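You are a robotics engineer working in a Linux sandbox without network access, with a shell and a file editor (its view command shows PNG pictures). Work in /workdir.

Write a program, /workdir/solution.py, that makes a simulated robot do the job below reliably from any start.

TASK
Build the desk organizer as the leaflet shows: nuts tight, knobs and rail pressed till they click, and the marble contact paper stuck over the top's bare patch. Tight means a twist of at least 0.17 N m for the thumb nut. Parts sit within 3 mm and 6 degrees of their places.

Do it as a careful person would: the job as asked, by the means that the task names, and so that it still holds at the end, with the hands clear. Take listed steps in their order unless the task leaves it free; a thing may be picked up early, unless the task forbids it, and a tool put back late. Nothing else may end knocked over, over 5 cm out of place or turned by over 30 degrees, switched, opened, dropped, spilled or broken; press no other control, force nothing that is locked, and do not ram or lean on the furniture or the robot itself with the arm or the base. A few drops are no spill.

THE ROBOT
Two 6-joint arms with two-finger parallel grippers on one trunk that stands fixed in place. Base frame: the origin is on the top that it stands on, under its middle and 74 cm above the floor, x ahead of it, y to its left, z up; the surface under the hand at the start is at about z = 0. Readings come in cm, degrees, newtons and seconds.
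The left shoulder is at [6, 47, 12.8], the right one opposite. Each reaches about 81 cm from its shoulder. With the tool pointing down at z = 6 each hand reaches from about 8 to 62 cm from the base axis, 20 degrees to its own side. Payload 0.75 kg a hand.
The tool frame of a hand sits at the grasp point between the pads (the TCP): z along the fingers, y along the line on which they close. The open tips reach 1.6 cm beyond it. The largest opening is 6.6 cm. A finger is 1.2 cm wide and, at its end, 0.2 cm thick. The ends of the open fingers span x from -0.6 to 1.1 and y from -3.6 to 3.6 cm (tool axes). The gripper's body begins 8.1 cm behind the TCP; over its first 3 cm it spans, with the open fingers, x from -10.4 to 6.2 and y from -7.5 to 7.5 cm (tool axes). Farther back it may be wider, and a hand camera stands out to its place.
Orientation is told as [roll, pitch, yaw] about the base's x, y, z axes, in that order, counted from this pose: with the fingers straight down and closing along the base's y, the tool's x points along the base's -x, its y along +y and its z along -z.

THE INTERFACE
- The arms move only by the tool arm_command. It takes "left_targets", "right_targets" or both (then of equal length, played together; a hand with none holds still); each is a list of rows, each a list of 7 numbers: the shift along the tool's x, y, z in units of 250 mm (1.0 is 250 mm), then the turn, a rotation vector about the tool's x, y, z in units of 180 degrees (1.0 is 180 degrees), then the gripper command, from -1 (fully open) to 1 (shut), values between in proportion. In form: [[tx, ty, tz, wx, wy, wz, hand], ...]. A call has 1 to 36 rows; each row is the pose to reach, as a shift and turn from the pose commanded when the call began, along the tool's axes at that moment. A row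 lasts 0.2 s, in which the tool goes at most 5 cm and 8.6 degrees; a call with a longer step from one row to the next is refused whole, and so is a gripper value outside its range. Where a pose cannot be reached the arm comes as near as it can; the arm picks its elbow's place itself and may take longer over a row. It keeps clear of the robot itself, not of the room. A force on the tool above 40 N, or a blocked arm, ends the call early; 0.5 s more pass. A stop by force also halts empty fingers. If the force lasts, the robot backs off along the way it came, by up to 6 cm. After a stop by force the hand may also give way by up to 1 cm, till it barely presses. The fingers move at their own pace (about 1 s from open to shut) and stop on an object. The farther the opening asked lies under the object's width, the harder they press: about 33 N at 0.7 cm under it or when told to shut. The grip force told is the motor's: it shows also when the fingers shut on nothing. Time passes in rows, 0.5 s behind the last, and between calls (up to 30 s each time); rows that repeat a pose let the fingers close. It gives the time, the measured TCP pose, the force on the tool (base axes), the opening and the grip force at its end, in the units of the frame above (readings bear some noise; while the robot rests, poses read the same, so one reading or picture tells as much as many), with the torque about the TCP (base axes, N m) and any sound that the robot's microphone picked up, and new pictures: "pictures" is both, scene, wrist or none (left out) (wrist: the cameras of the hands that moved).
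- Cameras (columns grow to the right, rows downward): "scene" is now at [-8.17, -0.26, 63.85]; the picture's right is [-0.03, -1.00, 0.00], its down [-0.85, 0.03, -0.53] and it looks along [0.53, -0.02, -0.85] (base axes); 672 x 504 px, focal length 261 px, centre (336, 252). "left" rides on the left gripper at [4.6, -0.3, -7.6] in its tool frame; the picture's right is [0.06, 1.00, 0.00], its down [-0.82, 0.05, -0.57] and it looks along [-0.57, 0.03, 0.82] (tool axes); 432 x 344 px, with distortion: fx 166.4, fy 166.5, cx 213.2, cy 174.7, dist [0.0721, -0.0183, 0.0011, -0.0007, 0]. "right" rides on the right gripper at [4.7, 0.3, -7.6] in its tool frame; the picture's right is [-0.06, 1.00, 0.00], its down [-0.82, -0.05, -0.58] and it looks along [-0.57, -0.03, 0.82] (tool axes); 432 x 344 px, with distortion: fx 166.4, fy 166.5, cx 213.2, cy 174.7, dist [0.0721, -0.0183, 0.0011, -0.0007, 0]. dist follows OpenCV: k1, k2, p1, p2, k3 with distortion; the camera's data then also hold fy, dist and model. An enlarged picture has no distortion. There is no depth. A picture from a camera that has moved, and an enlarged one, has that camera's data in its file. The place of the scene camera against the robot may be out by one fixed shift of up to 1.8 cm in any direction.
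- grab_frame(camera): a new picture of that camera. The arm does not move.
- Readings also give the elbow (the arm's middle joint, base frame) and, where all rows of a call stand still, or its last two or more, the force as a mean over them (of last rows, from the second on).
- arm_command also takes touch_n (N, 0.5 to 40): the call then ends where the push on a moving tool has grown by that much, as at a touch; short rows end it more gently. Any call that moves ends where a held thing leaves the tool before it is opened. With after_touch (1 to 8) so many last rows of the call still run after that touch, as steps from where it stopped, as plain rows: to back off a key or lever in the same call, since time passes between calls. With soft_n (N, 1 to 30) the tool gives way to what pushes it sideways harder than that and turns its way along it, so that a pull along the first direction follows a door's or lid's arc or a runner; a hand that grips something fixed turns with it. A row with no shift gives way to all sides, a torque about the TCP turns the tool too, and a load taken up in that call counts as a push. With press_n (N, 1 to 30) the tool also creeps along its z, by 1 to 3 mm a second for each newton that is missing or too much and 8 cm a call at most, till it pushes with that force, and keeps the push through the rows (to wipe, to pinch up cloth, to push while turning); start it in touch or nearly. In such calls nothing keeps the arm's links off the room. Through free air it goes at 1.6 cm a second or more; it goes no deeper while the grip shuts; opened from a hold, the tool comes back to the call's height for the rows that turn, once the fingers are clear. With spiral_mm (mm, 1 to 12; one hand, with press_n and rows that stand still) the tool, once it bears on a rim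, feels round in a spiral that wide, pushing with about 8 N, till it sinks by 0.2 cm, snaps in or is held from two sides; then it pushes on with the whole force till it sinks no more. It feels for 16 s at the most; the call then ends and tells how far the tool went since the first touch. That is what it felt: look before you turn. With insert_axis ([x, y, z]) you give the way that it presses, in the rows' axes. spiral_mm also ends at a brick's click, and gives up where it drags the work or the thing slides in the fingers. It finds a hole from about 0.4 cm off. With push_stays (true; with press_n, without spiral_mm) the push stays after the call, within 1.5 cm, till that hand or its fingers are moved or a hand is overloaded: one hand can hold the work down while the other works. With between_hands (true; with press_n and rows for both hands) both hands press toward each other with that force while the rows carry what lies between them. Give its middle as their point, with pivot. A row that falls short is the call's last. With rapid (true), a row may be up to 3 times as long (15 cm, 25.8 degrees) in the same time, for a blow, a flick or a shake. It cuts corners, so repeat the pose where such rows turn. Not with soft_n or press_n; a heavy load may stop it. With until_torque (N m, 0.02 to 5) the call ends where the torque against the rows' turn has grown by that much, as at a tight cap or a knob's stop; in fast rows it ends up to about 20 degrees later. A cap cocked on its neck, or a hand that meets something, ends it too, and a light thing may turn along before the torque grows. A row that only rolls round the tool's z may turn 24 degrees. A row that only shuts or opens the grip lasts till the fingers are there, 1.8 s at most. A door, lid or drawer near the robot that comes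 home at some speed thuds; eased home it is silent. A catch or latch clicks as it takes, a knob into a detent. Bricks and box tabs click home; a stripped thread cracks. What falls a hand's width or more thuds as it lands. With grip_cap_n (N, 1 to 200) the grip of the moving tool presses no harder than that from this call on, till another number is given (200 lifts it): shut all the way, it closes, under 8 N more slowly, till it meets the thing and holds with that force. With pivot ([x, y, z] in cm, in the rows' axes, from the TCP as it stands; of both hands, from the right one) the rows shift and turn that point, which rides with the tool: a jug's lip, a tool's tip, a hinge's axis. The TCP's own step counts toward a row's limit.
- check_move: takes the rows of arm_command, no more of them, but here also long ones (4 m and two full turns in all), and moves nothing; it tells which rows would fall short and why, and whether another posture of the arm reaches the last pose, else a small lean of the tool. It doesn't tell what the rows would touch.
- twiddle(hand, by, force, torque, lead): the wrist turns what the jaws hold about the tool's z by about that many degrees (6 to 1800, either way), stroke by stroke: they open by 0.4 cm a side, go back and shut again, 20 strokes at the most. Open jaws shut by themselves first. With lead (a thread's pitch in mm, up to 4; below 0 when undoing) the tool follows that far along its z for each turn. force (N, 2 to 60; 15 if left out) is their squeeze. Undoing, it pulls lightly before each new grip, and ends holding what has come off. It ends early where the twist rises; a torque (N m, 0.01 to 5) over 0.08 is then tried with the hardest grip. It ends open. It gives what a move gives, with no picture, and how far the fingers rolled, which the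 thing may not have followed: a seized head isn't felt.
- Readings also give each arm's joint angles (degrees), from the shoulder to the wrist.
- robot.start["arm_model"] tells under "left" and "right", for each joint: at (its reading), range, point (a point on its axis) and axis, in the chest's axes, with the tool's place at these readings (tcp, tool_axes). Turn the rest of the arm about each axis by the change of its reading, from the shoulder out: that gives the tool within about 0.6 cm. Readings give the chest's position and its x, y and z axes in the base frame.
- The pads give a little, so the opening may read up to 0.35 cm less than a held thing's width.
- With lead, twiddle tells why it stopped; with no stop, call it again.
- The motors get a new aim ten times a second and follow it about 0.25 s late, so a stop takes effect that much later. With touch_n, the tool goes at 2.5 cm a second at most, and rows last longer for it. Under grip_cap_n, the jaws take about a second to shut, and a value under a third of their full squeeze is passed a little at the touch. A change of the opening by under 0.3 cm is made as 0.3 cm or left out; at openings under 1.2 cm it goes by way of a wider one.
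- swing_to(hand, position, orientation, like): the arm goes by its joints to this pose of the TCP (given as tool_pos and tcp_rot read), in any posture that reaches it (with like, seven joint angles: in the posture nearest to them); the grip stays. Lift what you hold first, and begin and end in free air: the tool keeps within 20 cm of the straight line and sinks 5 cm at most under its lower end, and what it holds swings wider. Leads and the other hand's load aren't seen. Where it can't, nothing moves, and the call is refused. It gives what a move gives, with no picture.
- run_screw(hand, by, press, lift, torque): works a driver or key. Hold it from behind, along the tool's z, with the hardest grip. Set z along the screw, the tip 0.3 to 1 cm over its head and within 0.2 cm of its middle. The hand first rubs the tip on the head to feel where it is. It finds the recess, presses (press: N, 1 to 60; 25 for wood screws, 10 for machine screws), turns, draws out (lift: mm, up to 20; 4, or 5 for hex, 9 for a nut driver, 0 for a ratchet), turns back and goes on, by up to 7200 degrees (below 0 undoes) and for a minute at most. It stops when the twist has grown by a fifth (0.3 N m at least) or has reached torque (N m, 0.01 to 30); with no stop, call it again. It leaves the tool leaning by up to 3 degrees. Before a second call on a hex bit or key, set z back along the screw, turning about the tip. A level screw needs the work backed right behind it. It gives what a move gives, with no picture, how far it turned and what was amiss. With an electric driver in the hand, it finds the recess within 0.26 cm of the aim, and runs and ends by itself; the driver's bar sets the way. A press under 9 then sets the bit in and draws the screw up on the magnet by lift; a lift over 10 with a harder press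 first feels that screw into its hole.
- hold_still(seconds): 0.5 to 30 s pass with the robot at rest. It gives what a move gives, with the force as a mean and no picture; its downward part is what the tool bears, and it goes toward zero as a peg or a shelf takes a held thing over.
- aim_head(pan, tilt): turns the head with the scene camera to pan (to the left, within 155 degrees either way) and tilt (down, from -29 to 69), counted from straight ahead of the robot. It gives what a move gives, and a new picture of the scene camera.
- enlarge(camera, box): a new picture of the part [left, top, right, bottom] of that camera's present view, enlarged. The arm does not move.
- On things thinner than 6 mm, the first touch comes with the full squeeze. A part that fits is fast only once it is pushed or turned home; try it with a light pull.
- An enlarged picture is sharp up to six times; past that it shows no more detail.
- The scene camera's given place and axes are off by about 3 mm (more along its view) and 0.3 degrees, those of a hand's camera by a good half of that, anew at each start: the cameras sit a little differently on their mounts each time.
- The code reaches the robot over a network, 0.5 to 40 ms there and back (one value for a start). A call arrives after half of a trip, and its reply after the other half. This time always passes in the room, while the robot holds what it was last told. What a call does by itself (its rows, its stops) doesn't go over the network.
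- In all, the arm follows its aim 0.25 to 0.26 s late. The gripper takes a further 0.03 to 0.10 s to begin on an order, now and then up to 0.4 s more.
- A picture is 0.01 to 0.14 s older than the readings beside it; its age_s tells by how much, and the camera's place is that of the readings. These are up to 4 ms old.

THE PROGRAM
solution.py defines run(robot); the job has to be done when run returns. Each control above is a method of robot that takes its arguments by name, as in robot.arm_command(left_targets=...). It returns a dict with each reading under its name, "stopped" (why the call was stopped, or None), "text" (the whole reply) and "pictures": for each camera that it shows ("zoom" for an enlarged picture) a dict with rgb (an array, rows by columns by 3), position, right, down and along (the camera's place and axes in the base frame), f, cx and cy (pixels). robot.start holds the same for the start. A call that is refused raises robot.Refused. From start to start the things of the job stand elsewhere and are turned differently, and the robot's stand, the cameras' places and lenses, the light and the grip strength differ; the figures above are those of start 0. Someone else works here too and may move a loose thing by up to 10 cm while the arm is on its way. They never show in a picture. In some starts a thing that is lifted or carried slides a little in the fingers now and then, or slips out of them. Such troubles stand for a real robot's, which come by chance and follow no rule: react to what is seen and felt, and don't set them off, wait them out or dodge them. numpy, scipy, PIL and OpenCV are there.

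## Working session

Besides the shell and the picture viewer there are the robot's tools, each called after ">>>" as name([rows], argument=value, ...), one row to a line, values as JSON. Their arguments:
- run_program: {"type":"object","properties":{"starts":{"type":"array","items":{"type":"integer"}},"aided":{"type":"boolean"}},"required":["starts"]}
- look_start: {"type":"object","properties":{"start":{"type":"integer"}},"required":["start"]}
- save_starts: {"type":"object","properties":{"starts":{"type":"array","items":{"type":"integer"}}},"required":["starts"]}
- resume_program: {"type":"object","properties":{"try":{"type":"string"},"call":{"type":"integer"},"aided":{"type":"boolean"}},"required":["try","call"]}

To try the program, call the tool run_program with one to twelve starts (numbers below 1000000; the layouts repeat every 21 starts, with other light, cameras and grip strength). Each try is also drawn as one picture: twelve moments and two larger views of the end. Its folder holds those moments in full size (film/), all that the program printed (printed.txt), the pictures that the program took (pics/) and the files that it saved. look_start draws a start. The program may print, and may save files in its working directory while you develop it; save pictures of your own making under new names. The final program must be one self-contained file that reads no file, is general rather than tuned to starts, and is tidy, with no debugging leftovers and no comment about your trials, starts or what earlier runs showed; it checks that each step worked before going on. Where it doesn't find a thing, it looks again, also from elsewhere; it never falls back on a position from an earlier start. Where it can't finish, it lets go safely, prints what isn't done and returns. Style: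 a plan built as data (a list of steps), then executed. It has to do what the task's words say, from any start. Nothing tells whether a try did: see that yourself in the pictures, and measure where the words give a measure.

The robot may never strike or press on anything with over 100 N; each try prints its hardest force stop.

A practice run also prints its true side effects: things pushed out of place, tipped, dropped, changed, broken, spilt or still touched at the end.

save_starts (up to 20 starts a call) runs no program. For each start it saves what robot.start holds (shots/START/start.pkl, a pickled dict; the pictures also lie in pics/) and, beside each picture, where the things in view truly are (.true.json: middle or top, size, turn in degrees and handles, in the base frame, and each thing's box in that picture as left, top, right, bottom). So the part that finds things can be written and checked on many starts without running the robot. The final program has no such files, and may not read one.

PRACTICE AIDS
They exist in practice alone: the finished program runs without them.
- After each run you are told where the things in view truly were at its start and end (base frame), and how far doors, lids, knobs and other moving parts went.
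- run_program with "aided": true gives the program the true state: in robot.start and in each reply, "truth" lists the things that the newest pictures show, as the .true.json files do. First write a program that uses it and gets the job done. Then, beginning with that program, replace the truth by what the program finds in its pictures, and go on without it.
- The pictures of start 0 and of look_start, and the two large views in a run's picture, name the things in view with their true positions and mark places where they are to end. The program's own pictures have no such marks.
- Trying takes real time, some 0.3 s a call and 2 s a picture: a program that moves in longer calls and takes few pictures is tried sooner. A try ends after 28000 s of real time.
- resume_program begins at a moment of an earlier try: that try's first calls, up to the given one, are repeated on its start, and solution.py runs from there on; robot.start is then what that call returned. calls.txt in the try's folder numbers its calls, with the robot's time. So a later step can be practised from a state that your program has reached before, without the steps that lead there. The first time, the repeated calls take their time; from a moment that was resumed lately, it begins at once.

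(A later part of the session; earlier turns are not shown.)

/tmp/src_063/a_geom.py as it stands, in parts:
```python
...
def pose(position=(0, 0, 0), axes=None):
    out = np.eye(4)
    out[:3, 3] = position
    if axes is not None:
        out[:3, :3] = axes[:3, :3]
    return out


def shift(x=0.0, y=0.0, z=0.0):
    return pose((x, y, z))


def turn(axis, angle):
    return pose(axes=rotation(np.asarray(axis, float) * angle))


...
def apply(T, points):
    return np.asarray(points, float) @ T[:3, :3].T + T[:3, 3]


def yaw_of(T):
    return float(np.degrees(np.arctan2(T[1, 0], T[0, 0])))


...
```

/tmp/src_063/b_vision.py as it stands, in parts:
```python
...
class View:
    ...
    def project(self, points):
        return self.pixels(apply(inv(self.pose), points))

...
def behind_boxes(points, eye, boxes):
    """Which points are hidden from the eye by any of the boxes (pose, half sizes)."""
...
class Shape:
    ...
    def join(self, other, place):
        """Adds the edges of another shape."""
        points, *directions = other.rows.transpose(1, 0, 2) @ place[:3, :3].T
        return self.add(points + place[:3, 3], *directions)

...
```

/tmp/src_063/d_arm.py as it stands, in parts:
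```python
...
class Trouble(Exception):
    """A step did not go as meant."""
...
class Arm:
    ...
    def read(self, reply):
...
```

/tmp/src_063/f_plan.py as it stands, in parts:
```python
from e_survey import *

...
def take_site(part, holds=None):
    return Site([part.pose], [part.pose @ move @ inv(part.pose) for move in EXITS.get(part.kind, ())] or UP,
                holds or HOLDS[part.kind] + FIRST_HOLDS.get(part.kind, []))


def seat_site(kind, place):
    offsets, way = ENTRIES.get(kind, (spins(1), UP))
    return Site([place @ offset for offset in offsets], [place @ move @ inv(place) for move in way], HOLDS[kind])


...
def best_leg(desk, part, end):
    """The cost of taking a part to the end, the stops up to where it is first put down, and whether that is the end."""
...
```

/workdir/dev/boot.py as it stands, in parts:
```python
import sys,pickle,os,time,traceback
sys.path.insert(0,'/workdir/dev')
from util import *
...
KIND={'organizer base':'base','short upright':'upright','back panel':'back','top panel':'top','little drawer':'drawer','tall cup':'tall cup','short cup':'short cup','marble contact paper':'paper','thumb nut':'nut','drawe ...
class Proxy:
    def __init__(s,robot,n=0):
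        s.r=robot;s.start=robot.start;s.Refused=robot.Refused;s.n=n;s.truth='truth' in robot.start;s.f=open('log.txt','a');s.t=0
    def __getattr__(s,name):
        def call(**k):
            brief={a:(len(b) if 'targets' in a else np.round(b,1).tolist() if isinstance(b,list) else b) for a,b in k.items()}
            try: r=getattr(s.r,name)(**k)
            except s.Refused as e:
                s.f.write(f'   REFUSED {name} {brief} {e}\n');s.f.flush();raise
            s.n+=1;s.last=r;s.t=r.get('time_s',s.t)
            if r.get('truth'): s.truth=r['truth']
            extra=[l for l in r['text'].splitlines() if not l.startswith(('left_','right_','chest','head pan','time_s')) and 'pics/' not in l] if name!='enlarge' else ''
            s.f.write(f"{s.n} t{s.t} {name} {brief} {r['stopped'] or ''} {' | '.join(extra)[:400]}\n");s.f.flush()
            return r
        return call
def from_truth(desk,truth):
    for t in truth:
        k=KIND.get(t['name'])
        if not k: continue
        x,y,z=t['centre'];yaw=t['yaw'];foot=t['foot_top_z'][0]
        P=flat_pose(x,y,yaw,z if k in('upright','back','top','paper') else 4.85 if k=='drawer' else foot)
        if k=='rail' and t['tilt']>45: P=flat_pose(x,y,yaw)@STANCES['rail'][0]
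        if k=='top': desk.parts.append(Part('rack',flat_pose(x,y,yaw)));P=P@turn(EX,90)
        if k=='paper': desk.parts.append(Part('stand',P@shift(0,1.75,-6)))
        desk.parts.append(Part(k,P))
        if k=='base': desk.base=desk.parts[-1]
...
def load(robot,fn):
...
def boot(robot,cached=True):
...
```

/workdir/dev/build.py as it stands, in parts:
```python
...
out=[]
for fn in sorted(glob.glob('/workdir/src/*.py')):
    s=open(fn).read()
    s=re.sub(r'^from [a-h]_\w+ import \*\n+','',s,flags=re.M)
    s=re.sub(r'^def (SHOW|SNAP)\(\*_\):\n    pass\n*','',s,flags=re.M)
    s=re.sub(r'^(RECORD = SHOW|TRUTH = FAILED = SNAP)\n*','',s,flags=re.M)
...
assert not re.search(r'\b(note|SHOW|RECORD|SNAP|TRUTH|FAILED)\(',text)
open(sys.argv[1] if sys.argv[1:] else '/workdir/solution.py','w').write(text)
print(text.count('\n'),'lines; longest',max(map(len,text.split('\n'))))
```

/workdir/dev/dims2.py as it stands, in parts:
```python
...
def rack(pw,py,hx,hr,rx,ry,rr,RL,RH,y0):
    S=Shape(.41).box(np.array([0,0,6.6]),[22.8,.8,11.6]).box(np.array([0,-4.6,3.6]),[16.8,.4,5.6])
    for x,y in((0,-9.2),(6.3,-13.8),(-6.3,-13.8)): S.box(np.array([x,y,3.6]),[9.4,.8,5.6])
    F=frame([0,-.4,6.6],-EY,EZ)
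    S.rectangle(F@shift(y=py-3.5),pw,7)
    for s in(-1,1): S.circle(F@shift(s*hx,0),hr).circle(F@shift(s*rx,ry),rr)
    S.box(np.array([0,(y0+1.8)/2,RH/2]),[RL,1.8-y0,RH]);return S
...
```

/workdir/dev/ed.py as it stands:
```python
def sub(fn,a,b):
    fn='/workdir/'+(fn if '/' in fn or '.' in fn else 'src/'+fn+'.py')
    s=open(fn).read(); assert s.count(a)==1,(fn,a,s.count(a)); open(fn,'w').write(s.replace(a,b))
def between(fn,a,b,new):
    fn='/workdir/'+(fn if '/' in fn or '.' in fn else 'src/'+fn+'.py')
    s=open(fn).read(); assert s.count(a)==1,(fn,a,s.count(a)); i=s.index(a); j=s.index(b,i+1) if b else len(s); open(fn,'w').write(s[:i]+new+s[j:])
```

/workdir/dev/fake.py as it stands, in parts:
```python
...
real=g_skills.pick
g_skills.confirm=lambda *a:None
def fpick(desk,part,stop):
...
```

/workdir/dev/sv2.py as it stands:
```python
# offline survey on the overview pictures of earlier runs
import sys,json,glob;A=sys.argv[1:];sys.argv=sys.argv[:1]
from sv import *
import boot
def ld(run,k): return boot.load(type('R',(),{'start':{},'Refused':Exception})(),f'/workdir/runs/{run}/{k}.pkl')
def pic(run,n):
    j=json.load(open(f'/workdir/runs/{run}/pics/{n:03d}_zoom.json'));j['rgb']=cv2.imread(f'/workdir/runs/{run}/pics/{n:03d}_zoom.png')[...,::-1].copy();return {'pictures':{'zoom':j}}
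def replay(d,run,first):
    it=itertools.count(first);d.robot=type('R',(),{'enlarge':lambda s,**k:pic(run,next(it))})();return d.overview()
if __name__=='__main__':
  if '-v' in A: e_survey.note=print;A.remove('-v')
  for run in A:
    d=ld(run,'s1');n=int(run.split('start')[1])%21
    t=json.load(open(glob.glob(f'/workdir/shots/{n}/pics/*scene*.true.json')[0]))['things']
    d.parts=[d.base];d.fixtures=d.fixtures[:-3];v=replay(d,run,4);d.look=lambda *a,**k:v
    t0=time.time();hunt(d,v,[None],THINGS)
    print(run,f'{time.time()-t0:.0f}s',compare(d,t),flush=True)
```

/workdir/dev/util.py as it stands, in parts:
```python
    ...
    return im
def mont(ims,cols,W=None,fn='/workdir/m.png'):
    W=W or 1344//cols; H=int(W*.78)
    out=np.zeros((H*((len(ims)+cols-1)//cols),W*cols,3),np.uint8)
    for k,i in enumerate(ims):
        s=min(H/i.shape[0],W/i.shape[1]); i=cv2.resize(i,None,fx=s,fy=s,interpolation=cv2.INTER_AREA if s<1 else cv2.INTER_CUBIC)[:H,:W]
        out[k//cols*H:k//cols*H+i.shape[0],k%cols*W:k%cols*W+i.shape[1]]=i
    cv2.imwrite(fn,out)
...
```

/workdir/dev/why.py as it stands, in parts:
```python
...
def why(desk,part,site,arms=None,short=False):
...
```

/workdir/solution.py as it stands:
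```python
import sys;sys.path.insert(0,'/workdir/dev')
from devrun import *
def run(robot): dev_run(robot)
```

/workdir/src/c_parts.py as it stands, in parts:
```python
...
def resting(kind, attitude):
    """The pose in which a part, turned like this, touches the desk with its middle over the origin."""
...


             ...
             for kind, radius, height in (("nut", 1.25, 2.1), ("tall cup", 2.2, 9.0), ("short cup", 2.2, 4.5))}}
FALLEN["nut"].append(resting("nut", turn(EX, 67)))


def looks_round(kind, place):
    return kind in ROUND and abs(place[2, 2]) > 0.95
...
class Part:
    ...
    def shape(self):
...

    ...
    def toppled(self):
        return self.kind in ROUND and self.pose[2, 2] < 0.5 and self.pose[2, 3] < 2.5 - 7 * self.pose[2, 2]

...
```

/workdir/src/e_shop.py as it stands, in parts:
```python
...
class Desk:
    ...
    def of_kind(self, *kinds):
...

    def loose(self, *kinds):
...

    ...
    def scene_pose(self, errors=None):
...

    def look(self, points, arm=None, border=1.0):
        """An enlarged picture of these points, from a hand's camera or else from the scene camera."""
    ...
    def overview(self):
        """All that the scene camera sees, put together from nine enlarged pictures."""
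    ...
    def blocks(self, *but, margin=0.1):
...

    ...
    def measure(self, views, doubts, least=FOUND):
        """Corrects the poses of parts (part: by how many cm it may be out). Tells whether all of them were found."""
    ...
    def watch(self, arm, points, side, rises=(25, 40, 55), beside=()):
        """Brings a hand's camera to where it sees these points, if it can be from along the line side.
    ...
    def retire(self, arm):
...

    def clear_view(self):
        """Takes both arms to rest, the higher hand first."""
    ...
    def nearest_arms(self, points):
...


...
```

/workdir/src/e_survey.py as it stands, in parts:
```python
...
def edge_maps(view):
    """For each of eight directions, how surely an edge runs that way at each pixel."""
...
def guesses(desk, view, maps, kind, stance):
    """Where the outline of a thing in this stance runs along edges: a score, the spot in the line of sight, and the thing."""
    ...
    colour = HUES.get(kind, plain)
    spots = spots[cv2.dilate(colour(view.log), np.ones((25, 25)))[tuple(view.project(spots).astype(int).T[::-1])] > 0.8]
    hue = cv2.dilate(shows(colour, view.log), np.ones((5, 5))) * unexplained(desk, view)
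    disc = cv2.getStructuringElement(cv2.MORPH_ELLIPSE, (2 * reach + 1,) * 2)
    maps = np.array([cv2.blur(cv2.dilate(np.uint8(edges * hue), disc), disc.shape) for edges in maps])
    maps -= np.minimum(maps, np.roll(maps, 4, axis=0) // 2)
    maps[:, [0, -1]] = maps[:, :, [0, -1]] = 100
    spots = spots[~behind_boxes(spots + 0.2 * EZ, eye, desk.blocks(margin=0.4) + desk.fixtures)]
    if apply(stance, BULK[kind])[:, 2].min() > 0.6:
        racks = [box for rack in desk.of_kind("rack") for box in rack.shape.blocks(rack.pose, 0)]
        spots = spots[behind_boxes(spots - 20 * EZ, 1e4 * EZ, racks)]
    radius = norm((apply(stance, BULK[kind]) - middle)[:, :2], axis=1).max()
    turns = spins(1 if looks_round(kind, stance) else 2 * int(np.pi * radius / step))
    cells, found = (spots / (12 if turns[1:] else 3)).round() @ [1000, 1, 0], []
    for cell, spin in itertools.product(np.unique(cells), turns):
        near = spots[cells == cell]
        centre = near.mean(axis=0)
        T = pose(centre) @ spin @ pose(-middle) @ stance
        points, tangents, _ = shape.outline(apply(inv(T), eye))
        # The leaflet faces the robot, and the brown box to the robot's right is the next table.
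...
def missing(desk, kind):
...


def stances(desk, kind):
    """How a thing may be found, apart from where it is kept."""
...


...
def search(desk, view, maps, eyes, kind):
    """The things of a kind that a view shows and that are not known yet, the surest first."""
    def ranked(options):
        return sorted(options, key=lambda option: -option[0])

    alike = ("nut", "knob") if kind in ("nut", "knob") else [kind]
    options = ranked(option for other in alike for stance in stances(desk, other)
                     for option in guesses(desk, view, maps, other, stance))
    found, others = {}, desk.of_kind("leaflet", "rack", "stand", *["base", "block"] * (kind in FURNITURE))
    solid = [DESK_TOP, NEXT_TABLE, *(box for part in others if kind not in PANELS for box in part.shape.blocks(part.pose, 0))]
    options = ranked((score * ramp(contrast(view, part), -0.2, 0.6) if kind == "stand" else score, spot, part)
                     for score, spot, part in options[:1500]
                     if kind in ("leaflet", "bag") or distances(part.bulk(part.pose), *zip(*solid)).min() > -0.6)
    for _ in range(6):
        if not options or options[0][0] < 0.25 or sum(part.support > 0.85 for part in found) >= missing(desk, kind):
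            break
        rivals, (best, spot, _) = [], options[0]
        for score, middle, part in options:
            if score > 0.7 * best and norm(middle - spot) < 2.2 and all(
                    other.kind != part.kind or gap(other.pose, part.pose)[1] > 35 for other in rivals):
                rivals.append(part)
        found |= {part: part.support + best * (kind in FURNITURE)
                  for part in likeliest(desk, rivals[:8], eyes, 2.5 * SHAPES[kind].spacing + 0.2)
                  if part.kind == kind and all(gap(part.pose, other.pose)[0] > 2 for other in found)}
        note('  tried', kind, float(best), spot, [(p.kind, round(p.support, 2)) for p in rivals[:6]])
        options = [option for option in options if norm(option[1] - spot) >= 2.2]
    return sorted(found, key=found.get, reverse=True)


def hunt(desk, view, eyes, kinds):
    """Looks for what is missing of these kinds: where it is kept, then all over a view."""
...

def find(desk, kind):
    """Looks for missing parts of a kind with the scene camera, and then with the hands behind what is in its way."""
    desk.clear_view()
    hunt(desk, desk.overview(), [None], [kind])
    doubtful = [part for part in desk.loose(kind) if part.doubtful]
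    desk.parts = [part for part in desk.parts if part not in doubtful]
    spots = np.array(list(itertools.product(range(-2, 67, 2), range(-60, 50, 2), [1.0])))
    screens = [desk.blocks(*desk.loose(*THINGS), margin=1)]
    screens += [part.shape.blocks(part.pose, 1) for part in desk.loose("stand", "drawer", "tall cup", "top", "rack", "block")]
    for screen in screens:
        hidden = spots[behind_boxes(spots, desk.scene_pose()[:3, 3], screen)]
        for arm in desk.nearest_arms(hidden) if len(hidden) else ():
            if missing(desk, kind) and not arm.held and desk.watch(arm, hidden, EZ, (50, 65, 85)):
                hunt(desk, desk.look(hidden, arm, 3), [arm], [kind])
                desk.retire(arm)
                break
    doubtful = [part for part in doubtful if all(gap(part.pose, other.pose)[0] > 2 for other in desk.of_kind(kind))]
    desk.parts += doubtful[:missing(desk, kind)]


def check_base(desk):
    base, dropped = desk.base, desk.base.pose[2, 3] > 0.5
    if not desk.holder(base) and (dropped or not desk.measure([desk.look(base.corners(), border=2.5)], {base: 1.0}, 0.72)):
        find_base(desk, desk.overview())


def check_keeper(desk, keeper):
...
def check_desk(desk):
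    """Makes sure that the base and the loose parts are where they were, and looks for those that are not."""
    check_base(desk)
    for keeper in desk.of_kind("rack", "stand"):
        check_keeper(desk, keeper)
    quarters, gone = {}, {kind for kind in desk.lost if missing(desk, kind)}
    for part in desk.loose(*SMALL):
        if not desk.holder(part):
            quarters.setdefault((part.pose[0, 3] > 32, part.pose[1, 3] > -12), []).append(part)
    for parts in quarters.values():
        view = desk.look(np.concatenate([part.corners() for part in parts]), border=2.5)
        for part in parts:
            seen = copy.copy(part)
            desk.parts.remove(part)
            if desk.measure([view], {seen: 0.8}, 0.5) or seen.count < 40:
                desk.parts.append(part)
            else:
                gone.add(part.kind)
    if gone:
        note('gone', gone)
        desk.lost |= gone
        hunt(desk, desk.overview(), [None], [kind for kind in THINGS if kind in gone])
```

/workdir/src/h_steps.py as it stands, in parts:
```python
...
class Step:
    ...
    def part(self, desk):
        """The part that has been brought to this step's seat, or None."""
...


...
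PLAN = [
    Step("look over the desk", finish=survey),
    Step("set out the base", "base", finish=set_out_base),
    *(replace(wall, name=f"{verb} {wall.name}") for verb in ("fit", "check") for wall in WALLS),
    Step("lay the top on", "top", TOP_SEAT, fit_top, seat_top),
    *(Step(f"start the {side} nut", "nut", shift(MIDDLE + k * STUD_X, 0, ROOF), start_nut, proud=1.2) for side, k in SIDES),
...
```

```bash
cd /workdir/dev; cat > /tmp/e.py <<'EOF'
from ed import *
sub('e_survey','''    if apply(stance, BULK[kind])[:, 2].min() > 0.6:
        racks = [box for rack in desk.of_kind("rack") for box in rack.shape.blocks(rack.pose, 0)]
        spots = spots[behind_boxes(spots - 20 * EZ, 1e4 * EZ, racks)]
''','''    if (foot := apply(stance, BULK[kind])[:, 2].min()) > 0.6:
        rests = [box for rest in desk.of_kind("rack" if foot < 5 else "top") for box in rest.shape.blocks(rest.pose, 0)]
        spots = spots[behind_boxes(spots - 20 * EZ, 1e4 * EZ, rests)]
''')
sub('c_parts','''FALLEN["nut"].append(resting("nut", turn(EX, 67)))
''','''FALLEN["nut"].append(resting("nut", turn(EX, 67)))
FALLEN["nut"] += [shift(z=ROOF) @ stance for stance in (np.eye(4), *FALLEN["nut"])]
FALLEN["rail"] = [shift(z=ROOF) @ STANCES["rail"][0]]
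''')
sub('c_parts','self.pose[2, 3] < 2.5 - 7 * self.pose[2, 2]','self.pose[2, 3] % (ROOF if self.kind == "nut" else 99) < 2.5 - 7 * self.pose[2, 2]')
EOF
python3 - < /tmp/e.py; grep -n "toppled" ../src/*.py | cut -c1-170; sed -n '/^def take_site/,/^$/p' ../src/f_plan.py;  sed -n '/^def unexplained/,/^$/p' ../src/e_survey.py; cat > /tmp/t7.py <<'EOF'
import sys,pickle,re,os;sys.path.insert(0,'/workdir/dev')
from sv2 import *
import why,f_plan
from f_plan import *
e_shop.note=e_shop.RECORD=e_shop.SHOW=lambda *a:None;e_survey.note=print
for run in sys.argv[1:]:
    d=ld(run,'end');d.parts=[p for p in d.parts if p.kind!='rail'];d.lost.add('rail')
    names=sorted(glob.glob(f'/workdir/runs/{run}/pics/*_zoom.json'))
    f0=json.load(open(f'/workdir/runs/{run}/pics/004_zoom.json'))
    firsts=[int(os.path.basename(n).split('_')[0]) for n in names if (j:=json.load(open(n)))['f']==f0['f'] and j['cx']==f0['cx'] and j['cy']==f0['cy']]
    if '143' in run:
        v=replay(d,run,firsts[-1]);d.look=lambda *a,**k:v;hunt(d,v,[None],['rail'])
    else:
        for f in sorted(glob.glob(f'/workdir/runs/{run}/rec/*.pkl'))[::-1]:
            d2,v,db=pickle.load(open(f,'rb'));r=list(db)[0]
            if r.kind=='rail' and d2.measure(v,db,.85): d.parts.append(r);break
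    r=d.of_kind('rail')[0];print(r.pose.round(2),r.support,apply(inv(d.base.pose)@r.pose,[[0,0,0],[0,0,3.8]]))
    c,st,di=best_leg(d,r,seat_site('rail',d.base.pose@shift(MIDDLE,RAIL_Y,ROOF-PEG)));print(c,len(st))
    if st[0] is None: why.why(d,r,take_site(r),d.arms,short=True)
EOF
python3 /tmp/t7.py 063_start143 063_start128 2>&1 | cut -c1-200 | head -50
```

```text
../src/c_parts.py:217:    def toppled(self):
../src/g_skills.py:126:        if stops[0] is None and part and part.toppled and all_stops(desk, part, take_site(part, RIGHTING[kind]), desk.arms, 0):
def take_site(part, holds=None):
    return Site([part.pose], [part.pose @ move @ inv(part.pose) for move in EXITS.get(part.kind, ())] or UP,
                holds or HOLDS[part.kind] + FIRST_HOLDS.get(part.kind, []))

def unexplained(desk, view):
    """How much each pixel tells of things not yet found: nothing on an arm or a known edge, and little on the leaflet's print."""
    weights = np.ones(view.masked.shape, np.float32)
    for leaflet in desk.of_kind("leaflet"):
        seen = apply(inv(view.pose), leaflet.corners())
        if seen[:, 2].min() > 1:
            cv2.fillConvexPoly(weights, cv2.convexHull(view.pixels(seen).astype(np.int32)), 0.6)
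    for part in desk.parts:
        sighting = Sighting(view, part.shape, lambda x: part.pose, blocks=desk.blocks(part))
        sighting.search(None, 0.0)
        for pixel in sighting.origins.round().astype(int).tolist():
            cv2.circle(weights, pixel, 3, 0, -1)
    return weights * (view.masked == 0)
```

```bash
cd /workdir/dev; cat > /tmp/e.py <<'EOF'
from ed import *
sub('c_parts','self.pose[2, 3] % (ROOF if self.kind == "nut" else 99) < 2.5 - 7 * self.pose[2, 2]','(self.kind != "knob" or self.pose[2, 3] < 3)')
EOF
python3 - < /tmp/e.py; sed -i 's/for run in sys.argv\[1:\]:/for run in A:/' /tmp/t7.py; python3 /tmp/t7.py 063_start143 063_start128 2>&1 | cut -c1-200 | head -50
```

```text
  tried rail 0.5838562091503268 [35.375  8.508  2.   ] [('rail', 0.0), ('rail', 0.0), ('rail', 0.0)]
  tried rail 0.49594771241830066 [39.512  9.556  2.   ] [('rail', 0.0)]
  tried rail 0.40986928104575165 [35.375  5.736  2.   ] [('rail', 0.0), ('rail', 0.0), ('rail', 0.0)]
  tried rail 0.4019607843137255 [39.512  5.651  2.   ] [('rail', 0.0)]
  tried rail 0.37254901960784315 [34.809 10.684  2.   ] [('rail', 0.0)]
Traceback (most recent call last):
  File "/tmp/t7.py", line 17, in <module>
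    r=d.of_kind('rail')[0];print(r.pose.round(2),r.support,apply(inv(d.base.pose)@r.pose,[[0,0,0],[0,0,3.8]]))
      ~~~~~~~~~~~~~~~~~^^^
IndexError: list index out of range
```

```bash
cd /workdir/dev; cat > /tmp/t8.py <<'EOF'
import sys,pickle,re,os;sys.path.insert(0,'/workdir/dev')
from sv2 import *
e_shop.note=e_shop.RECORD=e_shop.SHOW=lambda *a:None;e_survey.note=print
run='063_start143'
d=ld(run,'end');d.parts=[p for p in d.parts if p.kind!='rail'];d.lost.add('rail')
names=sorted(glob.glob(f'/workdir/runs/{run}/pics/*_zoom.json'))
f0=json.load(open(f'/workdir/runs/{run}/pics/004_zoom.json'))
firsts=[int(os.path.basename(n).split('_')[0]) for n in names if (j:=json.load(open(n)))['f']==f0['f'] and j['cx']==f0['cx'] and j['cy']==f0['cy']]
print(firsts)
v=replay(d,run,firsts[-1]);m=edge_maps(v)
for st in stances(d,'rail'):
    g=guesses(d,v,m,'rail',st)[:2];print(st[2,3],[(round(s,2),p.pose[:3,3].round(1),round(yaw_of(p.pose)),d.measure([v],{p:.8}),p.count,p.support) for s,_,p in g])
c=v.project(np.array([[31,8,8.]]))[0].astype(int);cv2.imwrite('/workdir/m.png',cv2.resize(v.rgb[c[1]-150:c[1]+150,c[0]-250:c[0]+250,::-1],None,fx=1.6,fy=1.6))
EOF
python3 /tmp/t8.py; python3 /tmp/t7.py 063_start128 2>&1 | cut -c1-200 | head -30
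```

```text
[4, 1020, 1044, 1070]
0.62 [(np.float64(0.57), array([34.4,  8.6,  0.6]), 90, True, 120, 0.975609756097561), (np.float64(0.54), array([34.4, 10. ,  0.6]), 93, True, 124, 0.9763779527559056)]
0.0 [(np.float64(0.58), array([35.8,  8.6,  0. ]), 90, True, 125, 0.9609375), (np.float64(0.57), array([35.8,  8.6,  0. ]), -90, True, 125, 0.9609375)]
8.02 [(np.float64(0.45), array([28.8,  8.4,  8. ]), 87, True, 274, 0.9422382671480144), (np.float64(0.45), array([28.8,  8.2,  8. ]), 96, True, 274, 0.9314079422382672)]
[[ 0.  -1.   0.  34.2]
 [ 1.   0.   0.   5. ]
 [ 0.   0.   1.   0. ]
 [ 0.   0.   0.   1. ]] 0.0 [[-3.531  7.888 -0.063]
 [-3.528  7.885  3.737]]
25.0 2
   l {'nut+bac+top+Non+rac': 2, 'nut+upr+bac+top': 2, 'nut+bac+top': 10, 'bac+top': 25, 'top': 5, 'upr+upr+bac+top': 2, 'bas+upr+bac+Non+top': 2, 'bas+bac+upr+nut+top+Non+rac': 2, 'bas+bac+nut+upr+top
   r {'bas+nut+upr+bac+top+sta+Non': 2, 'nut+upr+bac+top': 2, 'nut+sta+bac+top': 2, 'nut+bac+top': 8, 'bac+top': 26, 'top': 4, 'upr+upr+bac+top': 2, 'bas+upr+upr+bac+blo+Non+top': 2, 'bas+bac+nut+upr+
```

View /workdir/m.png

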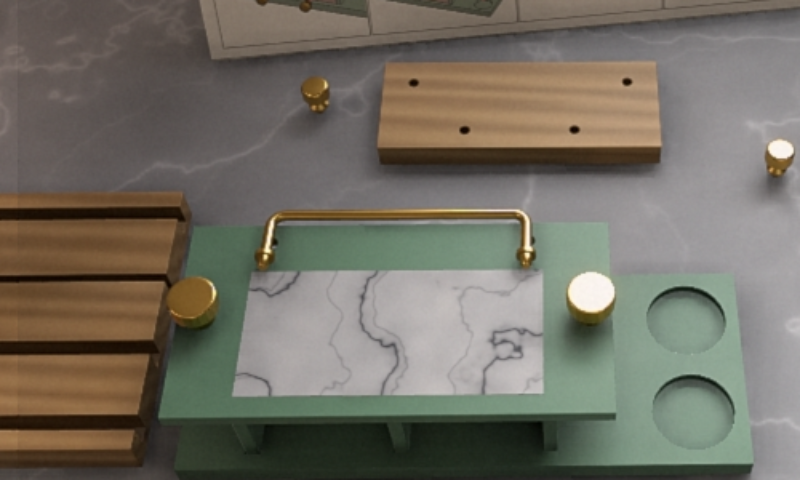

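```bash
cd /workdir/dev; cat > /tmp/e.py <<'EOF'
from ed import *
sub('e_survey','other.kind != part.kind or gap(other.pose, part.pose)[1] > 35 for other in rivals','other.kind != part.kind or np.greater(gap(other.pose, part.pose), (6, 35)).any() for other in rivals')
EOF
python3 - < /tmp/e.py; sed -i 's/^import why,f_plan/M=Desk.measure\nimport why,f_plan\nDesk.measure=M/' /tmp/t7.py; python3 /tmp/t7.py 063_start143 063_start128 2>&1 | cut -c1-260 | head -50
```

```text
  tried rail 0.5838562091503268 [35.375  8.508  2.   ] [('rail', 0.96), ('rail', 0.96), ('rail', 0.97), ('rail', 0.93)]
[[-0.01  0.09  1.   29.28]
 [ 1.    0.    0.01  8.29]
 [-0.    1.   -0.09  8.02]
 [ 0.    0.    0.    1.  ]] 0.927797833935018 [[-3.57   2.557  8.011]
 [-3.556  6.343  7.678]]
6.726055072517297 4
[[-0.04 -0.09 -1.   36.51]
 [-1.    0.    0.04  4.98]
 [-0.    1.   -0.09  0.61]
 [ 0.    0.    0.    1.  ]] 0.9180327868852459 [[-3.511 10.194  0.553]
 [-3.664  6.412  0.219]]
25.0 2
   l {'bas+nut+bac+upr+top+rac+Non': 18, 'bas+upr+bac+upr+top+rac+Non': 6, 'bas+bac+upr+upr+top+sho+Non': 3, 'bas+bac+upr+top+upr+sho+Non': 1, 'bas+bac+upr+upr+upr+top+sho+Non': 1, 'bas+bac+upr+top+Non': 1, 'bas+bac+upr+upr+upr+top+Non': 1, 'bas+upr+bac+upr+to
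   r {'bas+nut+bac+sta+upr+top+dra+Non': 2, 'bas+nut+bac+upr+top+dra+Non': 8, 'bas+nut+bac+top+upr+Non': 2, 'bas+nut+bac+upr+top+Non': 2, 'bas+bac+upr+upr+sho+top+Non': 2, 'bas+bac+upr+upr+top+sho+Non': 6, 'bas+bac+upr+top+upr+sho+Non': 2, 'bas+bac+upr+upr+upr
```

```bash
cd /workdir/dev; cat > dbuild.py <<'EOF'
"""One file with the notes left in."""
import re,glob
out=[re.sub(r'^from [a-h]_\w+ import \*\n+','',open(fn).read(),flags=re.M) for fn in sorted(glob.glob('/workdir/src/*.py'))]
b=open('/workdir/dev/boot.py').read()
tail='''
import sys,types,pickle,os,time,traceback
_m=sys.modules['h_steps']=types.ModuleType('h_steps')
for _k,_v in list(globals().items()):
    if isinstance(_v,(type,types.FunctionType)) and _v.__module__ in (Trouble.__module__,run.__module__) and _k not in('Trouble','run'):
        _v.__module__='h_steps';setattr(_m,_k,_v)
COUNT=[0]
def note(*words):
    with open('notes.txt','a') as f: print(*(np.round(w,2) if isinstance(w,(np.ndarray,float)) else w for w in words),file=f)
def SHOW(*a): COUNT[0]+=1
np.set_printoptions(suppress=True,linewidth=200)
'''+b[b.index('class Proxy'):b.index('def from_truth')]+'''
def dump(desk,what,fn,light):
    r=desk.robot;keep=desk.scene,desk.lenses
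    for o in (desk,*desk.arms): o.robot=None
    if light: desk.scene=desk.lenses=None
    try: pickle.dump(what,open(fn,'wb'))
    except Exception as e: note('no dump',e)
    desk.scene,desk.lenses=keep
    for o in (desk,*desk.arms): o.robot=r
def RECORD(desk,views,doubts):
    if len(views)>1 or len(doubts)>1 or desk.lost:
        os.makedirs('rec',exist_ok=True);dump(desk,(desk,views,doubts),f'rec/{COUNT[0]+1:03d}.pkl',True)
    note('  [fit %d call %d]'%(COUNT[0]+1,desk.robot.n))
def FAILED(desk,step,e):
    print(step.name,'FAILED',str(e)[:110],'call',desk.robot.n);note('FAILED '+traceback.format_exc(limit=-3))
_attempt,_run=attempt,run
def attempt(desk,step):
    k=[s is step for s in PLAN].index(True);dump(desk,(desk.robot.n,desk),f's{k}.pkl',False)
    note(f'#### {k} {step.name} call {desk.robot.n} t {desk.robot.t} cpu {time.process_time():.0f}')
    flaw=_attempt(desk,step);dump(desk,(desk.robot.n,desk),'end.pkl',False)
    return flaw
def run(robot): _run(Proxy(robot))
'''
open('/workdir/solution.py','w').write('\n\n'.join(out)+tail)
EOF
python3 dbuild.py; cd /tmp; cat > /tmp/t9.py <<'EOF'
import pickle,importlib.util
sp=importlib.util.spec_from_file_location('solution','/workdir/solution.py');import sys
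m=importlib.util.module_from_spec(sp);sp.loader.exec_module(m)
class R:
    start=pickle.load(open('/workdir/shots/1/start.pkl','rb'));Refused=KeyError
d=m.Desk(m.Proxy(R()));m.dump(d,(0,d),'/tmp/x.pkl',False);import os;print(os.path.getsize('/tmp/x.pkl'))
EOF
rm -f notes.txt; python3 /tmp/t9.py; cat notes.txt; cd /workdir/dev; python3 -c "
from boot import *
print(pickle.load(open('/tmp/x.pkl','rb')))"; sed -i 's/^g_skills.confirm=lambda \*a:None/g_skills.confirm=g_skills.find=lambda *a:None/' fake.py; (timeout 200 python3 fake.py 2 | grep -v keeper | cut -c1-600 &  timeout 200 python3 fake.py 9 | grep -v keeper | cut -c1-600; wait); rm -rf ../runs/062*/rec
```

```text
1914358
(0, <e_shop.Desk object at 0x7f61adab2cf0>)
9 <24,5,-106:16> [11s] nut*R4 papeR5 PARK:drawer draw*R5 [14s] draw*R9 [8s] knobL4 
   !!straighten the back panel: the back is out of reach straighten_back:432>reach_for:156
 sim 928 cpu 69
2 <27,2,-90:26> <30,1,-90:40> <28,-1,-90:33> <25,0,-90:31> <25,-3,-90:26> <25,-6,-90:30> <23,2,-90:33> <22,-1,-90:30> <25,-9,-90:30> <22,-4,-90:30> [41s] railL5 draw*R5 [21s] draw*R9 drawR6 PARK:short cup (R6) [14s] knobR6 
   !!straighten the back panel: the back panel leans outwards straighten_back:437
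 shorL4 sim 1012 cpu 112
cat: notes.txt: No such file or directory
```

```bash
cd /workdir/dev; cat > /tmp/e.py <<'EOF'
from ed import *
between('e_survey','def find(desk, kind):','def check_base','''def find(desk, kind):
    """Looks for missing parts of a kind with the scene camera, and then with the hands behind what is in its way."""
    def hunt_surely(view, eye):
        hunt(desk, view, [eye], [kind])
        doubtful.extend(part for part in desk.loose(kind) if part.doubtful)
        desk.parts = [part for part in desk.parts if part not in doubtful]

    doubtful = []
    desk.clear_view()
    hunt_surely(desk.overview(), None)
    spots = np.array(list(itertools.product(range(-2, 67, 2), range(-60, 50, 2), [1.0])))
    screens = [desk.blocks(*desk.loose(*THINGS), margin=1)]
    screens += [part.shape.blocks(part.pose, 1) for part in desk.loose("stand", "drawer", "tall cup", "top", "rack", "block")]
    for screen in screens:
        hidden = spots[behind_boxes(spots, desk.scene_pose()[:3, 3], screen)]
        for arm in desk.nearest_arms(hidden) if len(hidden) else ():
            if missing(desk, kind) and not arm.held and desk.watch(arm, hidden, EZ, (50, 65, 85)):
                hunt_surely(desk.look(hidden, arm, 3), arm)
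                desk.retire(arm)
                break
    for part in sorted(doubtful, key=lambda part: -part.support):
        if missing(desk, kind) and all(gap(part.pose, other.pose)[0] > 2 for other in desk.of_kind(kind)):
            desk.parts.append(part)


''')
sub('e_survey','''                desk.parts.append(part)
            else:
                gone.add''','''                part.support = max(part.support, seen.support)
                desk.parts.append(part)
            else:
                gone.add''')
EOF
python3 - < /tmp/e.py; cat > /tmp/t10.py <<'EOF'
import sys,pickle,re,os;sys.path.insert(0,'/workdir/dev')
from sv2 import *
e_shop.note=e_shop.RECORD=e_shop.SHOW=lambda *a:None;e_survey.note=print
run='063_start126';d=ld(run,'s1');v=replay(d,run,4);d.look=d.overview=lambda *a,**k:v;d.clear_view=lambda:0;d.watch=lambda *a:False
find(d,'knob');print([(p.pose[:2,3],p.support) for p in d.of_kind('knob')])
EOF
python3 /tmp/t10.py; python3 dbuild.py; python3 /tmp/t9.py; rm -f log.txt; rm -rf /tmp/src_064; cp -r ../src /tmp/src_064
```

```text
[(array([19.619, 10.146]), 0.9074074074074074), (array([ 70.144, -56.86 ]), 0.7291666666666666)]
1914358
```

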